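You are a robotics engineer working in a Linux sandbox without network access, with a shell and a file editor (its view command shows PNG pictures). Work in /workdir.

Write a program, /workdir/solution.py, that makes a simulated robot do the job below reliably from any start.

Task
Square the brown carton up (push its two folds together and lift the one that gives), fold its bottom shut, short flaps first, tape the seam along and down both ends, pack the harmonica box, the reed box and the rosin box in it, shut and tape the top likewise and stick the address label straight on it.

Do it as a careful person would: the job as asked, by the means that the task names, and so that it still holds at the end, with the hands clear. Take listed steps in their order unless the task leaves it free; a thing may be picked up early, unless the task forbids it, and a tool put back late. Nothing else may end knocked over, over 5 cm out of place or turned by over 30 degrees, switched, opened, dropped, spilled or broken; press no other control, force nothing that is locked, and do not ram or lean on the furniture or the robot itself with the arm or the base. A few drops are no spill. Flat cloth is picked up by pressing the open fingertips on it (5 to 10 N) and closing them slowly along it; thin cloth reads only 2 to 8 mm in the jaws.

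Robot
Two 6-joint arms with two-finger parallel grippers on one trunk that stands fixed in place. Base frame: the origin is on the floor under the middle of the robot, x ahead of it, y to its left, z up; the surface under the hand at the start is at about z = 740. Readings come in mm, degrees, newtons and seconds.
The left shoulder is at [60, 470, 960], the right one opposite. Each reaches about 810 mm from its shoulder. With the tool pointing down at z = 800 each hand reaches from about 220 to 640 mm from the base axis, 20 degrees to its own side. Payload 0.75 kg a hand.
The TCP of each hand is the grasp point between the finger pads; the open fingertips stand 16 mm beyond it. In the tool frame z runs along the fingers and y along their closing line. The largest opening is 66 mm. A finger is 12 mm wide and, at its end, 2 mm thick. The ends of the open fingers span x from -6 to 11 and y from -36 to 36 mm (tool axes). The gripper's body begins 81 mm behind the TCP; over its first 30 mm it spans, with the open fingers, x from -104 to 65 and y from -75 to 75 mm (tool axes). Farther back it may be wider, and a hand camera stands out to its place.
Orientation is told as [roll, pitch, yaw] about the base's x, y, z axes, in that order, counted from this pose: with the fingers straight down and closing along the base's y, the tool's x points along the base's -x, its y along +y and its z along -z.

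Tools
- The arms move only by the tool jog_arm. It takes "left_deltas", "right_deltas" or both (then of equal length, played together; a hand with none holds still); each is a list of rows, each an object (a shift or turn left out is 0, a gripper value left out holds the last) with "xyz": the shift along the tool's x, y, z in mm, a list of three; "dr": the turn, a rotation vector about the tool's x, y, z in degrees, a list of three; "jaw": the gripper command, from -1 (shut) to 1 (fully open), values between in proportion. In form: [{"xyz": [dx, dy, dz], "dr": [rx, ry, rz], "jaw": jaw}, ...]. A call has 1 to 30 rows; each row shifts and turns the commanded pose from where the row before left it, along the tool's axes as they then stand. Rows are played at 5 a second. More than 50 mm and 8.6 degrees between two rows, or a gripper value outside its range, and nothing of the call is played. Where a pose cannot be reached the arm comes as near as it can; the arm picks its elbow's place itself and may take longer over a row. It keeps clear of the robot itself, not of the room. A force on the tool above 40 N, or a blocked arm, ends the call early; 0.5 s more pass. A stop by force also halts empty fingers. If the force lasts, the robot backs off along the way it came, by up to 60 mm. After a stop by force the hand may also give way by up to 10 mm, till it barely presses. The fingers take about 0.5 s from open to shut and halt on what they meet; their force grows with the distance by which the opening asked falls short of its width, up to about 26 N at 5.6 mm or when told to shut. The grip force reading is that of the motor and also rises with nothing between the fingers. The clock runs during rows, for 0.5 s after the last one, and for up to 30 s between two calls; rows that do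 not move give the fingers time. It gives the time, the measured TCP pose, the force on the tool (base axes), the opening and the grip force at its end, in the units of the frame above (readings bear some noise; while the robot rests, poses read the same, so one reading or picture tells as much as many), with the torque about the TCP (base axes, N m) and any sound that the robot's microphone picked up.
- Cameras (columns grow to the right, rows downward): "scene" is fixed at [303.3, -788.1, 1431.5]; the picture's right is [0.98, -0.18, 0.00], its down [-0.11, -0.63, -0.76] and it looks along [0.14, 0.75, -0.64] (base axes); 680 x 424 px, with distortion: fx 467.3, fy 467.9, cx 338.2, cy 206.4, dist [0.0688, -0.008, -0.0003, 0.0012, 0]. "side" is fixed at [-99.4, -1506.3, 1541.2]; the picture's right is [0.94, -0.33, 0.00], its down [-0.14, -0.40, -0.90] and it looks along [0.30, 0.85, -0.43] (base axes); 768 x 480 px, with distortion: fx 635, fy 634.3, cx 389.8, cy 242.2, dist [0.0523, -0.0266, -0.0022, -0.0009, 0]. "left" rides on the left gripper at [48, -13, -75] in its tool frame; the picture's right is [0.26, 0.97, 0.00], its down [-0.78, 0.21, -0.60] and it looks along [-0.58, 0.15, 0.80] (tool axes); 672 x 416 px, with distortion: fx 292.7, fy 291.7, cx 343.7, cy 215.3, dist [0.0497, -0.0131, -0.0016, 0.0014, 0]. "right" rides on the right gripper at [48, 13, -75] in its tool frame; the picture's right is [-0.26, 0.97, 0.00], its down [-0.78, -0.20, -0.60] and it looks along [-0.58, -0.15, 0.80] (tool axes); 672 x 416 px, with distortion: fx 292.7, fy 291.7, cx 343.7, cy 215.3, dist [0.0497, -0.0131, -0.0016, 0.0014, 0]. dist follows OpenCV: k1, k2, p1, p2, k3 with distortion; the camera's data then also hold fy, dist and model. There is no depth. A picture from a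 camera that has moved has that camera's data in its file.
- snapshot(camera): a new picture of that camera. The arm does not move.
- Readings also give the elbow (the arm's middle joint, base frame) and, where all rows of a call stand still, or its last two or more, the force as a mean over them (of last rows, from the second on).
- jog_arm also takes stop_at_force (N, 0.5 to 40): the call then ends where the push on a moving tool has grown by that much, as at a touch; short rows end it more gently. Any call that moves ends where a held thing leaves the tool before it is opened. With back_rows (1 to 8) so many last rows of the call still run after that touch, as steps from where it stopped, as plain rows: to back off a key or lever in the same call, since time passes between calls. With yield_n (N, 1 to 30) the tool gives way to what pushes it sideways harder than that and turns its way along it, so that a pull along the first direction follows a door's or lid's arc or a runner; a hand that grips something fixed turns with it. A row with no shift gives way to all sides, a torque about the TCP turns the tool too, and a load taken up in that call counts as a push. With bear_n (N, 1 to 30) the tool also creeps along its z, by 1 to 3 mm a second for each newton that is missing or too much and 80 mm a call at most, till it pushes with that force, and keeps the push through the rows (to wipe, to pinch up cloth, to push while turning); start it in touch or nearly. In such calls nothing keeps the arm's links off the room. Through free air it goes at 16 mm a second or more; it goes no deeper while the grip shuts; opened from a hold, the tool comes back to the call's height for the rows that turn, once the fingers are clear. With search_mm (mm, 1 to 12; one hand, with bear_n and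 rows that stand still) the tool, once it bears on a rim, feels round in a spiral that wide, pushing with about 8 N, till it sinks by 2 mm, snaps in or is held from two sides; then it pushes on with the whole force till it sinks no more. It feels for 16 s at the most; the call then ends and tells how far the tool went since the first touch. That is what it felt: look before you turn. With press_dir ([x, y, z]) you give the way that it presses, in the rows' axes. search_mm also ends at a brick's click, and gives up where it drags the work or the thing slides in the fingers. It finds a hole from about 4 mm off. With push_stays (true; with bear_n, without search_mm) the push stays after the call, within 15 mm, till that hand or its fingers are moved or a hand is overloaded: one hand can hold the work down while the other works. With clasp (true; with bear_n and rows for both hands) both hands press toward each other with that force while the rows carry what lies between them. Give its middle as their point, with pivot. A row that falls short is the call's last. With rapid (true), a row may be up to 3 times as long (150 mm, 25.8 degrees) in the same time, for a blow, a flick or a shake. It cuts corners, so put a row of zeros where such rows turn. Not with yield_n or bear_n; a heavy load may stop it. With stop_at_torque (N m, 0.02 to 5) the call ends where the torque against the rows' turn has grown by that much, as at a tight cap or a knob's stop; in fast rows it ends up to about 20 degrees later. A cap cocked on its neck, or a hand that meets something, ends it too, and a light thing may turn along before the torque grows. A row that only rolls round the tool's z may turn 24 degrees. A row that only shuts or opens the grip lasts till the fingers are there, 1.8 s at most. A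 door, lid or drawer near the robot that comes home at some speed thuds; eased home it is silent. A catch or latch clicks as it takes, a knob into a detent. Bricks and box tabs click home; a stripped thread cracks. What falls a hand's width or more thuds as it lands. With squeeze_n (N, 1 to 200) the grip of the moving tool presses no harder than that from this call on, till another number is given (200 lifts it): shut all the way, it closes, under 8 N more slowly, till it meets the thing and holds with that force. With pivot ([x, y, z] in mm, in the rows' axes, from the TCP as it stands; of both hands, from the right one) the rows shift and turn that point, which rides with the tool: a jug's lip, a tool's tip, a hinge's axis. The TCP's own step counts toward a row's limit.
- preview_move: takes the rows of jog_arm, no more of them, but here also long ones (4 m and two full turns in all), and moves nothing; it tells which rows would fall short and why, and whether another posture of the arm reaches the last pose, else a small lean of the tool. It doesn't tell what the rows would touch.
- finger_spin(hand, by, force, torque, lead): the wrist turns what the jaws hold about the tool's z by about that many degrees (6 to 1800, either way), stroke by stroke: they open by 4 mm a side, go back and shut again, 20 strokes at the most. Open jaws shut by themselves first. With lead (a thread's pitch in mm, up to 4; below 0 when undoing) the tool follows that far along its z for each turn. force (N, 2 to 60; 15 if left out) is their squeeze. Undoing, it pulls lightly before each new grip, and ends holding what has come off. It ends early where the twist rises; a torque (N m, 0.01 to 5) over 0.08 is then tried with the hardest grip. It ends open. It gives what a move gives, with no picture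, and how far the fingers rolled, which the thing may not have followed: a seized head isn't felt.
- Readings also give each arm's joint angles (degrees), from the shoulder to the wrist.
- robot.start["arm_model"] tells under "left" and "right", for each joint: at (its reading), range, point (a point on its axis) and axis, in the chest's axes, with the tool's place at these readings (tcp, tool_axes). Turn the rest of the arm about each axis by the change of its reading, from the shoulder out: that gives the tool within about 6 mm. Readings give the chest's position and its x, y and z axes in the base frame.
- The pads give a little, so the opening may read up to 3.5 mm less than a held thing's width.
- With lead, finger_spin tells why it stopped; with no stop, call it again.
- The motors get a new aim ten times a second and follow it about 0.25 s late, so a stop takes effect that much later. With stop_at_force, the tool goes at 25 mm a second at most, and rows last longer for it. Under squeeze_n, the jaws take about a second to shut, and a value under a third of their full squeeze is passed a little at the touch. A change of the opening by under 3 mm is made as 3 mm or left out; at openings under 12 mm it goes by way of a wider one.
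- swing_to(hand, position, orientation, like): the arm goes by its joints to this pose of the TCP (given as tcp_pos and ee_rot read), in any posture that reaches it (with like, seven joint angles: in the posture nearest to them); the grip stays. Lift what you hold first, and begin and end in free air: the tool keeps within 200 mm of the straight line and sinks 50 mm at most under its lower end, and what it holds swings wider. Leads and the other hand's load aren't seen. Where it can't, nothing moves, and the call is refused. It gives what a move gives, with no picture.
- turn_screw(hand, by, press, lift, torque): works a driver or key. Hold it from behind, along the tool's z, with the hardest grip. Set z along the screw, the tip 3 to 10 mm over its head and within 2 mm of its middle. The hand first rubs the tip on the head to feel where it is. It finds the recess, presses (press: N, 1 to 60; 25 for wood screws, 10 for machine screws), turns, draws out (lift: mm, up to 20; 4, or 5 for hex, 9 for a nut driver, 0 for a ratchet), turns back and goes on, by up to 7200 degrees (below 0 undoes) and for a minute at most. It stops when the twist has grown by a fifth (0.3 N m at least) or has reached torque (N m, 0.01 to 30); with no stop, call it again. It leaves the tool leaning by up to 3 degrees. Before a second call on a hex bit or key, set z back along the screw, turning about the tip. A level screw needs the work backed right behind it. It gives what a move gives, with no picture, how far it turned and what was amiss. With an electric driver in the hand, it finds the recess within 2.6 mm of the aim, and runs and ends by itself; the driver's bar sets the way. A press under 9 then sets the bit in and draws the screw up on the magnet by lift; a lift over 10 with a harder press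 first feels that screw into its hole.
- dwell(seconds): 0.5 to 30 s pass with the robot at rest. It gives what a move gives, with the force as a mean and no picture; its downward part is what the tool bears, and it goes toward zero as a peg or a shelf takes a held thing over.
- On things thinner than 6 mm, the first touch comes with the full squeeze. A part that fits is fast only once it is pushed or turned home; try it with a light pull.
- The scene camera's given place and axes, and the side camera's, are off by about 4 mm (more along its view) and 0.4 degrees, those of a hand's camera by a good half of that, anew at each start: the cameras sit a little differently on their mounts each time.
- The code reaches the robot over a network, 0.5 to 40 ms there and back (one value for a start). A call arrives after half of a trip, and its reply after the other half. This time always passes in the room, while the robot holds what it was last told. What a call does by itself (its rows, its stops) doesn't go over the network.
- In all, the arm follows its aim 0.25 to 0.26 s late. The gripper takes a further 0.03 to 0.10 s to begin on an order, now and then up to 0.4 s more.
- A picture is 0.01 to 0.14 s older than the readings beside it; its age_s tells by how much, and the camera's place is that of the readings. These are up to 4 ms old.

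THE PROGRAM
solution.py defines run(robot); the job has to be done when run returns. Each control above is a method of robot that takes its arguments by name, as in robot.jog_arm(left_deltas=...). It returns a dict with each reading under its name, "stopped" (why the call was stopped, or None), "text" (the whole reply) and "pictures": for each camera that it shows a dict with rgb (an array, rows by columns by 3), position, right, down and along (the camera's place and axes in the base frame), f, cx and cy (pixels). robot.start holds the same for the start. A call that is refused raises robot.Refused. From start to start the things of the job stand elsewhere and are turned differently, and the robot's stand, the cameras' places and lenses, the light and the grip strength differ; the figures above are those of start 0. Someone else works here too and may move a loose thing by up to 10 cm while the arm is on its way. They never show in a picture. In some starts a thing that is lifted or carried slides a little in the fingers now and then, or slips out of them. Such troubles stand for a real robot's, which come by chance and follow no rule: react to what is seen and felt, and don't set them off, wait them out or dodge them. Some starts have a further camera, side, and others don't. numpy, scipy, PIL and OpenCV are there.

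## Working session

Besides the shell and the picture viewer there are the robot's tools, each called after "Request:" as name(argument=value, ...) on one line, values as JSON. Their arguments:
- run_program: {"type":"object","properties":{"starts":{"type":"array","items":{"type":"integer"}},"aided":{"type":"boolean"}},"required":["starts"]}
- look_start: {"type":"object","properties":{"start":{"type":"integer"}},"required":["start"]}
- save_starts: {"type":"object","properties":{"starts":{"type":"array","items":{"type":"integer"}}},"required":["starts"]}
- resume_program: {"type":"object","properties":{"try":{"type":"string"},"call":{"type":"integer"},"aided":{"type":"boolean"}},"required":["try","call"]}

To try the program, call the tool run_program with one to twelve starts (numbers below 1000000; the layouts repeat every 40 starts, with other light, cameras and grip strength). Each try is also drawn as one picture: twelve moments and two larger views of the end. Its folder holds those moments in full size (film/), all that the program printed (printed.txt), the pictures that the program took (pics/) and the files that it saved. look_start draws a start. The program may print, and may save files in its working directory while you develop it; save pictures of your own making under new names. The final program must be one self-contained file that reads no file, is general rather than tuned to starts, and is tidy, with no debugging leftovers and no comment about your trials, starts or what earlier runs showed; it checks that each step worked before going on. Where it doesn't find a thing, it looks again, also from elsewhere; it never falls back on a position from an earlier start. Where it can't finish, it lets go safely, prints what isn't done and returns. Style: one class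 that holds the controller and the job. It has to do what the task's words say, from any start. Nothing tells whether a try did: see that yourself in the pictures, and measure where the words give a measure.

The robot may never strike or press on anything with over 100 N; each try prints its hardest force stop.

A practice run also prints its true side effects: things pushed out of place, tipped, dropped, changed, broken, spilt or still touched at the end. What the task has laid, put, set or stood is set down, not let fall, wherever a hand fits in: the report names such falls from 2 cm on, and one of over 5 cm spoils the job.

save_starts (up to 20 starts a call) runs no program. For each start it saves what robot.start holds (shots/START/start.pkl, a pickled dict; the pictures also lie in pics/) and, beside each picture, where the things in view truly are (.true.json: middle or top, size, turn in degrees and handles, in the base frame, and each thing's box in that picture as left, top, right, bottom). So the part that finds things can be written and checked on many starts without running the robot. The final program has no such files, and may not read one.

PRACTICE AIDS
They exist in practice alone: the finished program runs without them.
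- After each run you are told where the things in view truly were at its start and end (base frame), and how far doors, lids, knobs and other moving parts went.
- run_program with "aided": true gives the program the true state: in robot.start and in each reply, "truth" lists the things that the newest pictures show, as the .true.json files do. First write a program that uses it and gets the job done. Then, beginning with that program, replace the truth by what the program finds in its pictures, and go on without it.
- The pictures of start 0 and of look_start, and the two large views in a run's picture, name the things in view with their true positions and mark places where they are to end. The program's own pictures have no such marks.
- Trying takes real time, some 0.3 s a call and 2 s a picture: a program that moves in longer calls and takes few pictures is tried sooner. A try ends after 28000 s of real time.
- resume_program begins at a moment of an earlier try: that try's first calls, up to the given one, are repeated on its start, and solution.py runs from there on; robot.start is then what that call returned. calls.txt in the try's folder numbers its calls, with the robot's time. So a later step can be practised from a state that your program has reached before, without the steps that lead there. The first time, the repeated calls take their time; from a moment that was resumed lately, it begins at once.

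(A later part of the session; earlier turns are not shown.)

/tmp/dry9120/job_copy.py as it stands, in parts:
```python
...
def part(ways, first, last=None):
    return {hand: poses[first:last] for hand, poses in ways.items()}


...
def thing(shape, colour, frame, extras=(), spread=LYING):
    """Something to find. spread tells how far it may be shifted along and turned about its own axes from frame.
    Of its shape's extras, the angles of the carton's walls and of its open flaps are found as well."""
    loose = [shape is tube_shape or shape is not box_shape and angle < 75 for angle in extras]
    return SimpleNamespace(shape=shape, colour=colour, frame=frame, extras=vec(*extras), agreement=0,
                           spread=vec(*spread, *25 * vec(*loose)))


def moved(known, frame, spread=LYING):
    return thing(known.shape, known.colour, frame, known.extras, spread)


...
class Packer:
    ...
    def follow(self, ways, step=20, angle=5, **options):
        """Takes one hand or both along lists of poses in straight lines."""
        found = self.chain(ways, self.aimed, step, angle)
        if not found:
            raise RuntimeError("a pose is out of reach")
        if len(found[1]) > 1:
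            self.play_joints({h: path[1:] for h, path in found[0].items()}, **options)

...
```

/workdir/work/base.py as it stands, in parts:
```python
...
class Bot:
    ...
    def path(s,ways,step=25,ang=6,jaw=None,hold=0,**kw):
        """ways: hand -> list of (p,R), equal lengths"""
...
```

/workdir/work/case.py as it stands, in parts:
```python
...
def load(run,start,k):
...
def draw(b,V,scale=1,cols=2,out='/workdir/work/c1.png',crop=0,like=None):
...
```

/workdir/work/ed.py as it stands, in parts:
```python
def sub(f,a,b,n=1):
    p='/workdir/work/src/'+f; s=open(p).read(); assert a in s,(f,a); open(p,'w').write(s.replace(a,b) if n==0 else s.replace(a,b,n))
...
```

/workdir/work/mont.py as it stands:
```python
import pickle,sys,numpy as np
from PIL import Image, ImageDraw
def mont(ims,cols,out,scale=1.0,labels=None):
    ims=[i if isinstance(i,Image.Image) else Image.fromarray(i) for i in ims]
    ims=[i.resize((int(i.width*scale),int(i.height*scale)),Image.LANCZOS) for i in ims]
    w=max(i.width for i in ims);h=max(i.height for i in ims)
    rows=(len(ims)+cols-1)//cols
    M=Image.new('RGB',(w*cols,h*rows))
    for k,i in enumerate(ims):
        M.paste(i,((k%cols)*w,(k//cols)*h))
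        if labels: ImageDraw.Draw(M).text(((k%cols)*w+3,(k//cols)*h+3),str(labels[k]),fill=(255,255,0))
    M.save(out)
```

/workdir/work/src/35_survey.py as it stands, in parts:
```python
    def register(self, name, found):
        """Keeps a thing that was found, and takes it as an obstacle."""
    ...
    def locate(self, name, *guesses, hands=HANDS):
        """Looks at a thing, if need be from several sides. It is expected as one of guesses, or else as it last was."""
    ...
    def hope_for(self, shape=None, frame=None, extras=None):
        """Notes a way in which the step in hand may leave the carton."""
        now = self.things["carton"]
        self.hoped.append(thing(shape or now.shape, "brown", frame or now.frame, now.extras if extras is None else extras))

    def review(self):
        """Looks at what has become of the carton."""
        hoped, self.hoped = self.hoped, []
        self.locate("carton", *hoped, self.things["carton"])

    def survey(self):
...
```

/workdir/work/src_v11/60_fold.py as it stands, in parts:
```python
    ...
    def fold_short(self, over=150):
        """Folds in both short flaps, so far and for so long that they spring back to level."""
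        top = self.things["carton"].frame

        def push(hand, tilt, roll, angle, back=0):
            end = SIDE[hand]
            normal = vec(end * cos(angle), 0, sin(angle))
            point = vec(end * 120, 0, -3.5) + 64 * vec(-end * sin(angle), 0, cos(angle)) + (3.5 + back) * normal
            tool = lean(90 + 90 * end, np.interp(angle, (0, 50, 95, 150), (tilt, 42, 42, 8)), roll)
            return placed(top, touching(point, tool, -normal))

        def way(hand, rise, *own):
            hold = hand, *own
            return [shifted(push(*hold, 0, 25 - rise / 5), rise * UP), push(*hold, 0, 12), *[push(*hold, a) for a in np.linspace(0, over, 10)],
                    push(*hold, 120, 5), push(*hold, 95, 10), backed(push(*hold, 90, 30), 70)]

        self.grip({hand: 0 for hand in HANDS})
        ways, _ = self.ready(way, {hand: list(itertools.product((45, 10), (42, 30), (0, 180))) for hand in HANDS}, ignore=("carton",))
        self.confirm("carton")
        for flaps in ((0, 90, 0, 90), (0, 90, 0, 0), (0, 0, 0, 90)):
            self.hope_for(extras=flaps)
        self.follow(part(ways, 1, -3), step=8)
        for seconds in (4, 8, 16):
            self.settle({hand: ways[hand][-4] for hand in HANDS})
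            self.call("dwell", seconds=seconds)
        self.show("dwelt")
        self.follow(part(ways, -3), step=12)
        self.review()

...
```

```bash
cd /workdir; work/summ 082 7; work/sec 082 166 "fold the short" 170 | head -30
```

```text
--- start145: FINISHED t=1688 not done: []    LABEL [-4.9 35.7  3. ] 0.5145579113634117
 s1 #0 look the table over : survey reed box (388,274,85) err [ 7.5 -2.5 -0.2] a0.93 tilt 0 BAD
 s1 #0 look the table over : survey label (453,75,-8) err [ 7.2 -3. -0.5] a0.98 tilt 0 BAD
 s4 #95 put the harmonica box aside : case5/3 harmonica box (299,127,-138) err [ 7.1 -1.8 0.2] a0.93 tilt 0 BAD
 s4 #95 put the harmonica box aside : case6/3 harmonica box (299,127,-138) err [ 7.3 -1.4 0.2] a0.92 tilt 0 BAD
 s8 #263 stand the carton up : case21/4 carton upturn (368,-116,-46) [ 0.1 -0. -1.5 0.3 1.1] err [ 7.1 -2.2 -0.4] [ 0. -1. 1. 1. -0.] a0.70 tilt 90
 s10 #310 fold the far bottom flap : case25/4 carton upturn (366,-114,-46) [ 0.1 88.6 40.2 87. ] err [ 7.8 -3.7 -0.3] [-1. 1. 0. 3.] a0.68 tilt 90 BAD
 s11 #334 fold the near bottom flap : case27/4 carton upturn (367,-116,-46) [39.7 88.5 40.1 87.7] err [ 7.1 -3.6 -1.2] [0. 2. 0. 2.] a0.66 tilt 90 BAD
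--- start146: FINISHED t=1612 not done: []    LABEL [-4.6 34.9  3. ] -1.3707300437772352
 s12 #298 tape the bottom : NO RIP
 s21 #627 tape the top : TROUBLE the gun has moved
 s23 #663 tape the top : NO RIP
--- start155: FINISHED t=1577 not done: []    LABEL [-4.3 36.1  3. ] -0.21631161121263645
 s12 #323 tape the bottom : case25/2 carton upturn (386,-140,-45) [86.9 89.9 40.4 89.6] err [ 0. -0.3 -1.1] [ 1. 0. -13. 0.] a0.74 tilt 90 BAD
--- start159: FINISHED t=2078 not done: []    LABEL [  0.5 -38.2   3. ] 0.4431688683123185
 s5 #136 slide the flat carton clear : TROUBLE a move was stopped: stopped in row 4 (right hand): the force on the tool passed its limit at 40 N (the readings ar
 s7 #303 slide the flat carton clear : TROUBLE a move was stopped: stopped in row 4 (right hand): the force on the tool passed its limit at 44 N (the readings ar
 s9 #321 slide the flat carton clear : TROUBLE a move was stopped: stopped in row 4 (right hand): the force on the tool passed its limit at 42 N (the readings ar
 s18 #543 tape the bottom : NO RIP LEFT
 s27 #857 tape the top : NO RIP
--- start160: FINISHED t=1706 not done: []    LABEL [-3.6 39.1  3. ] -0.28503078661856524
 s5 #124 slide the flat carton clear : TROUBLE there is no room or reach for the next move
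 s13 #390 move the carton for taping : case31/2 carton upturn (369,-126,-48) [39.7 89.4 40.1 88.5] err [-4.1 1.9 0. ] [ 0. 1. 10. 2.] a0.81 tilt 90 BAD
 s14 #409 tape the bottom : case33/2 carton upturn (376,-143,-47) [39.7 89.4 40.1 88.7] err [-3. -0.2 -0.3] [ 0. 1. -11. 1.] a0.59 tilt 90 BAD
 s14 #409 tape the bottom : case34/2 carton upturn (386,-135,-45) [87.8 89.5 40.1 89.7] err [-2.5 -0.1 -0.9] [ 0. 0. -9. 0.] a0.70 tilt 90 BAD
 s19 #628 fold the short top flaps : case51/2 carton uprigh (334,-26,-86) [ 1.3 -0. -0.5 -0. ] err [-4.7 -0.9 -0.5] [ 1. -0. 1. 11.] a0.83 tilt 90 BAD
 s23 #718 tape the top : case59/2 carton uprigh (378,-148,-48) [39.5 88.5 39.8 89.6] err [-2.2 -0.2 -0.1] [-0. 2. 16. 0.] a0.71 tilt 90 BAD
--- start161: FINISHED t=1551 not done: []    LABEL [-4.4 37.2  3. ] 1.1525666463519746
--- start162: FINISHED t=1549 not done: []    LABEL [-3.4 35.7  3. ] 1.8888889278143115
 s3 #65 put the rosin box aside : TROUBLE the rosin box has moved
 s14 #319 tape the bottom : case26/2 carton upturn (378,-148,-47) [39.6 89.2 40.2 89.7] err [-0.4 2.1 0.3] [-0. 1. 10. 0.] a0.64 tilt 90 BAD
 s14 #319 tape the bottom : case27/2 carton upturn (387,-138,-44) [86. 89.4 40.1 89.6] err [-0.1 -0.6 -1.5] [ 2. 1. -29. 0.] a0.55 tilt 90 BAD
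 s23 #624 tape the top : case52/2 carton uprigh (375,-148,-48) [39.6 88.5 40.3 90. ] err [2.1 0.1 1.1] [-2. 2. 14. 0.] a0.77 tilt 90 BAD
--- start163: FINISHED t=1536 not done: []    LABEL [-2.3 38.2  3. ] 0.5846163526567453
--- start166: FINISHED t=956 not done: ['tape the bottom', 'turn the carton over', 'pack the harmonica b 
 s2 #41 move the gun aside : case2/3 gun (364,-536,10) err [-1. -4.2 8.8] a0.77 tilt 0 BAD
 s3 #71 put the reed box aside : case5/3 reed box (363,220,79) err [-4.3 10.3 -0.5] a0.92 tilt 0 BAD
 s3 #71 put the reed box aside : TROUBLE the reed box has moved
 s6 #123 put the harmonica box aside : TROUBLE a move was stopped: stopped in row 21 (left hand): the held thing left the tool; the commanded pose is now the mea
 s12 #288 fold the short bottom flaps : case26/4 carton upturn (368,-115,-47) [ 0. 89.5 -1.5 90.9 2.2] err [-1.1 -2.4 0.3] [ 0. -87. 0. -88. -0.] a0.75 ti
 s13 #314 fold the short bottom flaps : case27/2 carton upturn (368,-115,-47) [ 0. 89.5 -1.5 90.9 2.2] err [-0.5 -1.1 0.2] [ -1. -85. 1. -62. -0.] a0.88 ti
 s13 #314 fold the short bottom flaps : case28/4 carton upturn (368,-115,-47) [ 0. 89.5 -1.5 90.9 2.2] err [-0.8 -3. 0.3] [ -0. -75. 1. -54. -0.] a0.84 ti
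--- start167: FINISHED t=1616 not done: []    LABEL [-1.4 38.5  3. ] 0.04672074990639486
 s8 #213 fold the short bottom flaps : case14/2 carton upturn (367,-122,-47) [ 0.1 0. -1.2 -0. 1.1] err [3.3 2.4 0.2] [-14. 1. 3. -5. -0.] a0.75 tilt 
 s12 #306 tape the bottom : TROUBLE a move was stopped: stopped in row 5 (right hand): the held thing left the tool; the commanded pose is now the mea
 s14 #357 tape the bottom : case30/2 carton upturn (390,-131,-43) [87.7 90. 53.4 89.7] err [ 3.7 0.8 -2.1] [ 0. 0. 39. 0.] a0.75 tilt 90 BAD
--- start180: FINISHED t=1691 not done: []    LABEL [-0.1 39.5  3. ] -0.1019375802840108
 s9 #269 move the carton for taping : case20/2 carton upturn (368,-118,-46) [39.9 90. 40.4 88.6] err [ 1.1 -1. 0.1] [ 0. 0. 15. 1.] a0.74 tilt 90 BAD
 s9 #269 move the carton for taping : case21/4 carton upturn (377,-144,-46) [39.8 90. 40.4 88.7] err [ 1. -4.9 -0.9] [ 0. 0. 15. 1.] a0.61 tilt 90 BAD
 s10 #288 tape the bottom : case22/2 carton upturn (377,-144,-46) [39.8 90. 40.4 88.7] err [ 1.2 -0.8 -0.6] [ 0. 0. 15. 1.] a0.72 tilt 90 BAD
 s10 #288 tape the bottom : case23/2 carton upturn (386,-136,-44) [88.7 90. 40.4 89.7] err [ 1.5 -0.9 -0.6] [-1. 0. 18. 0.] a0.70 tilt 90 BAD
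 s13 #444 pack the reed box : case37/3 reed box (580,-109,-64) err [10.3 6.3 -0.1] a0.56 tilt 90 BAD
 s13 #444 pack the reed box : case38/2 reed box NOT FOUND
 s13 #444 pack the reed box : TROUBLE the reed box doesn't come within reach
--- start181: FINISHED t=1683 not done: []    LABEL [ -2.9 -38.4   3. ] -0.5331015233295001
 s4 #96 put the harmonica box aside : TROUBLE no hand finds a way to move the harmonica box
 s19 #567 fold the short top flaps : case46/2 carton uprigh (331,-27,-86) [ 1.4 -0. -0.6 -0. ] err [-5.8 1.7 0.8] [ 3. -14. 0. 19.] a0.78 tilt 90 BAD
 s23 #659 tape the top : NO RIP
 s24 #766 take the label : case67/3 label (541,-42,3) err [-8.5 -0.2 0.1] a0.79 tilt 0 BAD

== s12 #288 t=603 01:51 fold the short bottom flaps
 case25/2 carton upturn (368,-117,-47) [ 0. 0. -1.5 0.3 2.5] err [-0.2 -0. 0.3] [-1. 0. 1. 1. 0.] a0.83 tilt 90 
dwelt #306 L p[312 -58 884] e[3 1 3] F[ 2 -3 2] g0 R p[ 423 -179 887] e[-4 4 4] F[0 1 2] g0 | [305, -174, 876] -47 90 bbf=-1 ftf=0 lbf=146 lw=87 rbf=145 rw=87
 case26/4 carton upturn (368,-115,-47) [ 0. 89.5 -1.5 90.9 2.2] err [-1.1 -2.4 0.3] [ 0. -87. 0. -88. -0.] a0.75 tilt 90 BAD
== s13 #314 t=673 01:52 fold the short bottom flaps
 case27/2 carton upturn (368,-115,-47) [ 0. 89.5 -1.5 90.9 2.2] err [-0.5 -1.1 0.2] [ -1. -85. 1. -62. -0.] a0.88 tilt 90 BAD
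dwelt #329 L p[310 -57 886] e[2 0 2] F[ 3 -5 1] g0 R p[ 423 -178 884] e[-4 6 3] F[0 2 3] g0 | [305, -174, 876] -47 90 bbf=-1 btf=1 lbf=146 lw=87 rbf=146 rw=87
 case28/4 carton upturn (368,-115,-47) [ 0. 89.5 -1.5 90.9 2.2] err [-0.8 -3. 0.3] [ -0. -75. 1. -54. -0.] a0.84 tilt 90 BAD
== s14 #337 t=738 01:53 fold the short bottom flaps
 case29/2 carton upturn (368,-115,-47) [ 0. 89.5 -1.5 90.9 2.2] err [-0.5 -1.4 0.1] [ -1. -85. 1. -39. -0.] a0.89 tilt 90 BAD
dwelt #354 L p[312 -59 894] e[ 3 -1 4] F[-1 2 1] g0 R p[ 420 -177 884] e[-5 4 2] F[2 2 0] g0 | [305, -174, 876] -47 90 bbf=-1 btf=1 lbf=140 lw=87 rbf=144 rw=87
 case30/4 carton upturn (368,-115,-47) [ 0. 92.7 -1.4 92.9 2.3] err [-0.7 -2.4 0.4] [ -1. -79. 1. -23. -0.] a0.83 tilt 90 BAD
== s15 #362 t=805 01:54 fold the short bottom flaps
 case31/2 carton upturn (368,-115,-47) [ 0. 92.7 -1.4 92.9 2.3] err [-0.5 -1.4 0.1] [ -1. -88. 1. -10. -0.] a0.92 tilt 90 BAD
dwelt #379 L p[312 -57 885] e[2 1 0] F[ 0 -2 2] g0 R p[ 424 -178 887] e[-3 4 3] F[0 1 1] g0 | [305, -174, 876] -47 90 bbf=-1 ftf=0 lbf=146 lw=87 rbf=145 rw=87
 case32/4 carton upturn (368,-115,-47) [ 0. 89.5 -1.4 91.1 2.3] err [-0.9 -2.8 0.3] [ -1. -75. 1. -8. -0.] a0.85 tilt 90 BAD
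== s16 #387 t=872 01:55 fold the short bottom flaps
 case33/2 carton upturn (368,-115,-47) [ 0. 89.5 -1.4 91.1 2.3] err [-0.6 -1.3 0.1] [ -1. -85. 1. -8. -0.] a0.90 tilt 90 BAD
dwelt #404 L p[312 -60 894] e[3 0 4] F[0 2 1] g0 R p[ 425 -177 889] e[-4 3 3] F[-3 0 1] g0 | [305, -174, 876] -47 90 bbf=-1 btf=1 lbf=140 lw=87 rbf=144 rw=87
 case34/4 carton upturn (368,-115,-47) [ 0. 91.4 -1.4 92. 2.3] err [-0.8 -2.6 0.4] [ -1. -77. 1. -9. -0.] a0.83 tilt 90 BAD
FINISHED t=956 not done: ['tape the bottom', 'turn the carton over', 'pack the harmonica box', 'pack the reed box', 'pack the rosin box', 'fold the short top flaps', 'tap
end #418 L p[ 348 471 1095] e[0 0 0] F[ 5 -2 4] g65.8 R p[ 342 -469 1094] e[-1 2 1] F[5 2 4] g65.8 | [305, -174, 876] -47 90 bbf=-1 ftf=0 lbf=92 rbf=91 rw=87
```

```bash
cd /workdir; tail -12 work/case.py; cat > /tmp/t3.py <<'E'
import sys; sys.path.insert(0,'/workdir/work')
from case import *
b,V,G,c=load('082',166,26)
for g in G:
    t=moved(g,g.frame); b.fit([t],V); print(g.extras,fr(t.frame),t.extras,'%.2f'%t.agreement)
t=moved(G[0],G[0].frame); b.fit([t],V); draw(b,V,0.45)
E
python3 /tmp/t3.py
```

```text
            if len(i):
                for u in project(V[k],eyes[k],C[i]+sh*(C[j]-C[i])): cv2.circle(im,tuple(np.clip(2*u+.5,-99,9999).round().astype(int).tolist()),0,(0,255,0),-1)
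        for t,v,i,j,sh,px,o in matches:
            if v==k:
                for u in px: cv2.circle(im,tuple((2*u+.5).round().astype(int).tolist()),1,(255,0,255),-1)
        if crop:
            u=np.clip(2*project(V[k],eyes[k],np.vstack(solids[0]).mean(0)[None])[0],crop,np.array(im.shape[1::-1])-crop).astype(int); im=im[u[1]-crop:u[1]+crop,u[0]-crop:u[0]+crop]
        ims.append(im)
    mont(ims,cols,out,scale/2)
if __name__=='__main__':
    b,V,G,c=load(sys.argv[1],int(sys.argv[2]),int(sys.argv[3])); g=G[0]; tf=true_frame(c['truth'],c['name'],g); print(fr(g.frame),g.extras,tf and (fr(tf[0]),tf[1]))
    b.fit([g],V); print(fr(g.frame),g.extras,g.agreement); draw(b,V,float(sys.argv[4]),len(V) if len(V)<4 else 2,crop=int(sys.argv[5]))
[ 0. 90.  0. 90.] (367,-116,-47) [-1.4 90.  -2.  90. ] 0.70
[ 0. 90.  0.  0.] (366,-116,-47) [-0.6 90.  -1.7  2.3] 0.61
[ 0.  0.  0. 90.] (367,-116,-47) [-1.3  0.1 -1.  90. ] 0.62
[-0.6  0.4 -0.2  1.6  2.7] (367,-117,-47) [ 0.1  2.1 -1.2  2.8  1.8] 0.75
```

View /workdir/work/c1.png

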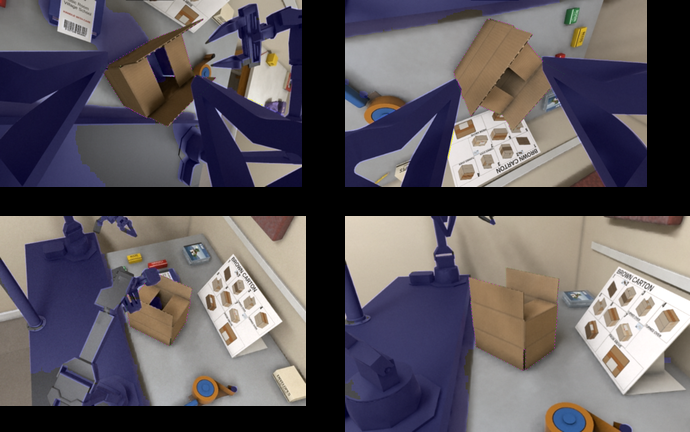

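```bash
cd /workdir; cat > /tmp/e6.py <<'E'
import sys; sys.path.insert(0,'/workdir/work')
from ed import *
sub('60_fold.py','''            self.hope_for(extras=flaps)
        self.follow(part(ways, 1, -3), step=8)''','''            self.hope_for(extras=(*flaps, *self.things["carton"].extras[4:]))
        self.follow(part(ways, 1, -3), step=8)''')
sub('35_survey.py','''        self.locate("carton", *hoped, self.things["carton"])
''','''        carton = self.locate("carton", *hoped, self.things["carton"])
        if carton.shape is upturned_shape and min(carton.extras[1:4:2]) > 75:  # the folded flaps keep the walls from shearing
            self.register("carton", thing(upturned_shape, "brown", carton.frame, carton.extras[:4]))
''')
E
python3 /tmp/e6.py; awk '/^== s5 /{f=1} /^== s12 /{f=0} f' runs/082_start159/log.txt | grep -v "^     carton" | grep -v "470, " | cut -c1-150 | sed 's/  */ /g' | grep -B3 -A2 "STOP\|^==" | grep -v TROUBLE
```

```text
== s5 #136 t=260 01:44 slide the flat carton clear
 chosen ('right', (array([ 0., 0., 10.]), 0, 0)) score 29
 case9/2 carton flat_s (371,-228,-172) [] err [ 1.5 0.6 -0.2] [] a0.87 tilt 0 
--
 case24/4 carton flat_s (293,-293,-116) [] err [-0.5 2. -0.7] [] a0.72 tilt 0 
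 chosen ('right', (array([ 0., 0., 10.]), 0, 0)) score 25
 case25/2 carton flat_s (293,-293,-116) [] err [-0.7 -0.5 -0.9] [] a0.79 tilt 0 
 STOP #292 stopped in row 4 (right hand): the force on the tool passed its limit at 40 N (the readings are from after the stop); the commanded pose i
== s6 #292 t=570 01:49 recover
 case26/4 carton flat_s (299,-295,-116) [] err [ 0.1 1.6 -0.4] [] a0.73 tilt 0 
== s7 #303 t=588 01:49 slide the flat carton clear
 chosen ('right', (array([ 0., 0., 10.]), 0, 0)) score 26
 case27/2 carton flat_s (299,-295,-116) [] err [-0.7 0.1 -0.8] [] a0.77 tilt 0 
 STOP #310 stopped in row 4 (right hand): the force on the tool passed its limit at 44 N (the readings are from after the stop); the commanded pose i
== s8 #310 t=610 01:50 recover
 case28/4 carton flat_s (303,-295,-117) [] err [0.8 0.1 0.1] [] a0.74 tilt 0 
== s9 #321 t=628 01:50 slide the flat carton clear
 chosen ('right', (array([ 0., 0., 10.]), 0, 0)) score 26
 case29/2 carton flat_s (303,-295,-117) [] err [ 0.4 -0.9 -0.2] [] a0.79 tilt 0 
 STOP #328 stopped in row 4 (right hand): the force on the tool passed its limit at 42 N (the readings are from after the stop); the commanded pose i
== s10 #328 t=650 01:50 recover
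 case30/4 carton flat_s (310,-295,-116) [] err [ 0. 1.8 -0.5] [] a0.73 tilt 0 
== s11 #339 t=668 01:50 slide the flat carton clear
 chosen ('left', (array([180. , 62.2, 10. ]), 13, 90)) ('right', (array([180. , 62.2, 10. ]), 0, 0)) score 6
 case31/2 carton flat_s (310,-295,-116) [] err [-0.6 0.3 -0.9] [] a0.78 tilt 0 
```

```bash
cd /workdir && ls work work/src && wc -l work/src/*
```

```text
work:
__pycache__
base.py
bot.py
bot_old.py
build.sh
c1.png
c2.png
c3.png
cal1.py
cal2.py
cal3.py
cal4.py
cal5.py
cal6.py
case.py
des1.py
des2.py
des3.py
des4.py
design.py
dev.py
dev_v1.py
dry.py
dry_all.txt
dryall
e11.py
e12.py
e13.py
ed.py
edge.py
film.py
final.py
geo.pkl
gunpath.py
gunrect.py
gunx.py
inhand.py
job_copy.py
lab.py
lay.py
lay2.py
lay3.py
layouts.pkl
lg
log.txt
m1.png
m2.png
maps.py
mont.py
pic.py
plotl.py
re_081_155.pkl
re_081_159.pkl
rect.py
replay.py
sag.py
sec
see.py
sl.py
solution_081.py
sq.py
src
src_v1
src_v10
src_v11
src_v2
src_v3
src_v4
src_v5
src_v6
src_v7
src_v8
src_v9
strip.py
stub.py
summ
surv_0.pkl
surv_10.pkl
surv_14.pkl
surv_19.pkl
surv_2.pkl
surv_20.pkl
surv_21.pkl
surv_25.pkl
surv_36.pkl
surv_39.pkl
surv_6.pkl
surv_8.pkl
survviews.py
t1.py
t116.py
t35.py
tapes.py
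top40.py
tr.py
trk.py
tx.py
views.pkl

work/src:
00_head.py
10_geom.py
11_moves.py
12_shapes.py
20_ctl.py
30_see.py
35_survey.py
40_plan.py
50_square.py
52_stand.py
55_clasp.py
58_pack.py
60_fold.py
70_tape.py
80_label.py
90_job.py
    56 work/src/00_head.py
   239 work/src/10_geom.py
   132 work/src/11_moves.py
   160 work/src/12_shapes.py
   336 work/src/20_ctl.py
   127 work/src/30_see.py
   178 work/src/35_survey.py
   196 work/src/40_plan.py
    79 work/src/50_square.py
    41 work/src/52_stand.py
    64 work/src/55_clasp.py
   135 work/src/58_pack.py
    93 work/src/60_fold.py
   167 work/src/70_tape.py
   117 work/src/80_label.py
   127 work/src/90_job.py
  2247 total
```

```bash
cd /workdir && cat work/src/40_plan.py
```

```text
    # ---- Making room

    def spot(self, wish, reaches, overhang):
        """The carton's place near wish that is on the table, clear of the feeder and within reaches of the two shoulders."""
        rim = rim_of(LENGTH, BREADTH, (20, 75))

        def merit(by):
            balls = carried(shifted(wish, by), rim)
            rooms = (balls[:, 0].min() - max(self.edge - overhang, 205),
                     room_between(balls, self.room["label"] + self.room["clutter"]) - 20,
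                     *[reach - np.linalg.norm((wish[0] + by - SHOULDER[hand])[:2]) for hand, reach in zip(HANDS, reaches)])
            return -np.sum(np.minimum(rooms, 0) ** 2) - 0.5 * np.linalg.norm(by)

        return shifted(wish, max((vec(x, y, 0) for x in range(-48, 90, 4) for y in range(-40, 72, 4)), key=merit))

    def folding_place(self):
        return self.spot(level(374, -129, TABLE, -47), (678, 500), 35)

    def taping_place(self):
        return self.spot(level(378, -148, TABLE, -47), (700, 510), 35)

    def packing_place(self):
        return self.spot(level(335, -35, TABLE, -85), (568, 580), 15)

    def squaring_room(self, flat):
        """How well the flat carton can be squared where flat puts it, with the small boxes out of the way; under 0 it can't."""
        checks = {"ignore": ("carton", "table", *ITEMS), "absent": ITEMS}
        fold = placed(flat, LEFT_FOLD)
        sweep = np.vstack([carried(fold, lattice(np.linspace(-137, 137, 7), np.linspace(-330, 20, 9), (75,), 0)),
                           carried(flat, rim_of(205, 137, (8,)))])
        room = min(room_between(sweep, self.obstacles(*checks["ignore"])) + 3, 28 - abs(wrap(yaw_of(flat) + 90)),
                   carried(flat, lattice((-215, 215), (-30,), (0,)))[:, 0].min() - self.edge)
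        tube = placed(level(0, -235, BREADTH, -90), (ORIGIN[0], rx(90)))
        for hand, way, options in ((RIGHT, poking, [()]), (LEFT, stopping, [(90,), (-90,)]), (RIGHT, forking, [(90,), (-90,)]),
                                   (LEFT, lambda *hold: [on_tube(tube, *hold)], TUBE_HOLDS)):
            if room >= 0:
                room = min(room, self.best_score(hand, lambda *option: [placed(fold, pose) for pose in way(*option)], options,
                                                 gap=OPENING * (way is forking), **checks))
        return room

    def squaring_place(self):
        """The flat carton's place if it can be squared there, else a near one at which it can, or None."""
        flat = self.things["carton"].frame
        if self.squaring_room(flat) > 0.5:
            return flat
        places = sorted(itertools.product(range(345, 461, 12), range(-310, -110, 12), (yaw_of(flat), *range(-106, -73, 4))),
                        key=lambda p: math.hypot(p[0] - 390, p[1] + 250, 2 * (p[2] + 90)) + 90 * (p[2] != yaw_of(flat)))
        best = 1.5, None
        for x, y, yaw in places:
            best = max(best, (self.squaring_room(level(x, y, TABLE, yaw)), level(x, y, TABLE, yaw)), key=lambda entry: entry[0])
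            if best[0] > 5:
                break
        return best[1]

    def lies_flat(self):
        carton = self.things["carton"]
        return carton.shape is flat_shape or carton.shape is tube_shape and carton.extras[0] < 20

    def gun_room(self, grasp, frame=None):
        tool = placed(frame or self.things["gun"].frame, grasp)
        return self.best_score(RIGHT, lambda: [shifted(tool, 80 * UP), tool], ignore=("gun",), gap=50)

    def moving_grasp(self, *frames):
        """A grasp with which the gun can be taken or laid at all of frames, or None."""
        return next((grasp for least in (3, 0) for grasp in MOVING_GRASPS
                     if all(self.gun_room(grasp, frame) > least for frame in frames)), None)

    def move_gun_aside(self):
        """Lays the gun where it can be taken for taping and leaves room to square the carton."""
        gun = self.things["gun"]
        for x, y in sorted(itertools.product(range(-30, 121, 30), range(0, -181, -30)), key=lambda by: math.hypot(*by)):
            aside = level(*self.home[0] + (x, y, 0), min(yaw_of(self.home), 15))
            self.register("gun", moved(gun, aside))
            fits = (room_between(carried(aside, GUN), self.room["clutter"]) > 10 and self.gun_room(TAPING_GRASP) > 5
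                    and self.moving_grasp(gun.frame, aside) and (not self.lies_flat() or self.squaring_place()))
            self.register("gun", gun)
            if fits:
                return self.move_gun(aside)
        raise RuntimeError("there is no other place for the gun")

    def zones(self, flat):
        """The parts of the table that the work needs, if the carton is squared where flat puts it."""
        return (blocks(flat, ((-80, 0, 0), (590, 300, 100))) + blocks(self.things["carton"].frame, ((0, 0, 0), (440, 300, 100)))
                + blocks(self.folding_place(), ((0, 0, 0), (340, 260, 100))) + blocks(self.packing_place(), ((-60, 0, 0), (470, 260, 100))))

    def park(self, name, zones):
        """Sets a small box down on the table at the left, outside zones."""
        known = self.things[name]

        def free(frame, gap):
            box, with_fingers = footprint(known, frame), footprint(known, frame, 22)
            return (box[:, 0].min() > self.edge + 5 and box[:, 1].max() < self.end - 5 and room_between(box, zones) > 10
                    and room_between(with_fingers, self.obstacles("table", name)) > gap)

        spots = sorted(itertools.product(range(260, 580, 10), range(160, 440, 10), (0, 90)),
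                       key=lambda p: math.hypot(p[0] - 290, 3 * (p[1] - 280)) + p[2])
        frames = [level(x, y, TABLE + known.extras[2] / 2, yaw) for x, y, yaw in spots]
        spot = next((frame for gap in (32, 16) for frame in frames if free(frame, gap)), None)
        if spot is None:
            raise RuntimeError(f"there is no room for the {name}")
        self.carry(name, [[placed(spot, level(0, 0, up, about)) for up in (60, 0)] for about in (0, 180)])

    def flat_room(self, *frames):
        """The room that the flat carton has, up to 20 mm, when it is slid from each of frames to the next."""
        frames = [frame for pair in zip(frames, frames[1:]) for frame in between(*pair, 5)[1:]]
        balls = np.vstack([carried(frame, rim_of(205, 137, (8,))) for frame in frames])
        return min(room_between(balls, self.obstacles("carton", "table", "shelf")), room_between(balls, self.room["clutter"]) - 40,
                   balls[:, 0].min() - 90, min(frame[0][0] for frame in frames) - self.edge - 70, 20)

    def slide_flat(self, goal):
        """Slides the flat carton to goal. If it has to be turned, both hands do this on the way where there is most room."""
        start = self.things["carton"].frame
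        spots = rim_of(180, 112, (10,))[:, :3]

        def room(via):
            turning = between((via, start[1]), (via, goal[1]), 3)
            reach = max(min(math.dist(spot[:2], SHOULDER[LEFT][:2]) for spot in frame[0] + spots @ frame[1].T if spot[0] > 235)
                        for frame in turning)
            return min(self.flat_room(start, *turning, goal), 2 * (615 - reach))

        if apart(start, goal)[1] > 1:
            via = max((start[0] + by for by in SLIDES),
                      key=lambda via: room(via) - 0.03 * (2 * np.linalg.norm(via - start[0]) + np.linalg.norm(via - goal[0])))
            if room(via) < -2 or self.cramped:
                for _ in range(7):
                    self.swivel_flat(goal)
            else:
                if np.linalg.norm(via - start[0]) > 10:
                    self.drag("carton", (via, start[1]), [10 * UP])
                for turned in between((via, start[1]), (via, goal[1]), math.ceil(apart(start, goal)[1] / 32) + 1)[1:]:
                    self.drag("carton", turned, spots[::3], HANDS)
        flat = self.things["carton"].frame
        if self.squaring_room(flat) < 2:
            self.drag("carton", (goal[0], flat[1]), [10 * UP])

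    def swivel_flat(self, goal):
        """Turns the flat carton toward goal with the right hand alone: dragged by a corner, it trails round a point beyond its middle."""
        about = np.clip(wrap(yaw_of(goal) - yaw_of(self.things["carton"].frame)), -24, 24)

        def swivelled(flat, corner):
            return placed(placed(flat, level(*-0.6 * corner[:2], 0, about)), level(*0.6 * corner[:2], 0, 0))

        def merit(option):
            start = self.things["carton"].frame
            via, corner = shifted(start, option[0]), option[1]
            frames = via, swivelled(via, corner)
            inside = min(carried(frame, np.array([(*corner, 0)]))[0, 0] for frame in frames) - self.edge - 20
            return min(self.flat_room(start, *frames), inside) - 0.03 * np.linalg.norm(option[0]) - 2 * option[0].any()

        def best(slides, least):
            for by, corner in sorted(itertools.product(slides, lattice((-180, 180), (-112, 112), (10,))[:, :3]), key=merit, reverse=True):
                via = shifted(self.things["carton"].frame, by)
                if self.best_score(RIGHT, lambda *hold: self.dragging(RIGHT, via, swivelled(via, corner), corner, *hold),
                                   drag_holds(0, 13), ignore=("carton",)) > least:
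                    return by.any(), via, corner
            raise RuntimeError("no corner of the carton is within reach")

        if abs(about) > 4:
            slid, via, corner = best(SLIDES, 10)
            if slid:
                self.drag("carton", via, [10 * UP])
                _, via, corner = best([0 * UP], 0)
            self.drag("carton", swivelled(via, corner), [corner])

    def dragging(self, hand, start, goal, spot, tilt, roll):
        """A hand's poses for dragging a thing from start to goal by a spot on it. Two hands take opposite spots."""
        tool = lean(heading(start[0] - SHOULDER[hand]), tilt, roll)
        poses = [tip_at(frame[0] + frame[1] @ (spot * (SIDE[hand], SIDE[hand], 1)), tool) for frame in between(start, goal, 4)]
        return [shifted(poses[0], 60 * UP), *poses, shifted(poses[-1], 60 * UP)]

    def drag_alone(self, name, goal, spots):
        """Drags a thing to goal by the first of spots that one of the hands can follow. Tells whether one can."""
        start = self.things[name].frame
        for holds, spot, hand in itertools.product((drag_holds(0, 13), drag_holds(20)), spots, HANDS[::-1]):
            if not self.holds[hand] and self.best_score(hand, lambda *hold: self.dragging(hand, start, goal, spot, *hold), holds, ignore=(name,)) > 0:
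                self.drag(name, goal, [spot], (hand,), holds)
                return True
        return False

    def drag(self, name, goal, spots, hands=(RIGHT,), holds=drag_holds(0, 13)):
        """Slides a thing to goal with the shut fingertips of one hand or both pressed on it, and looks where it has got to."""
        known = self.things[name]
        if len(hands) == 1:
            self.clear_for(*hands)
        self.grip({hand: 0 for hand in hands})
        ways, _ = self.ready(lambda hand, *option: self.dragging(hand, known.frame, goal, *option), {hand: holds for hand in hands},
                             [(spot,) for spot in spots], ignore=(name,))
        self.confirm(name)
        self.follow(part(ways, 1, 2), step=8)
        pressed = {hand: [pressing(hand, pose, -5 * UP) for pose in ways[hand][1:-1]] for hand in hands}
        self.follow(pressed, step=7, hold=1)
        self.settle({hand: (vec(*ways[hand][-2][0][:2], self.goal(hand)[0][2]), None) for hand in hands}, 3, (1, 1, 0))
        self.show("dragged")
        self.follow(part(ways, -2), step=10)
        self.locate(name, moved(known, goal), known, hands=HANDS if name == "carton" else hands)
```

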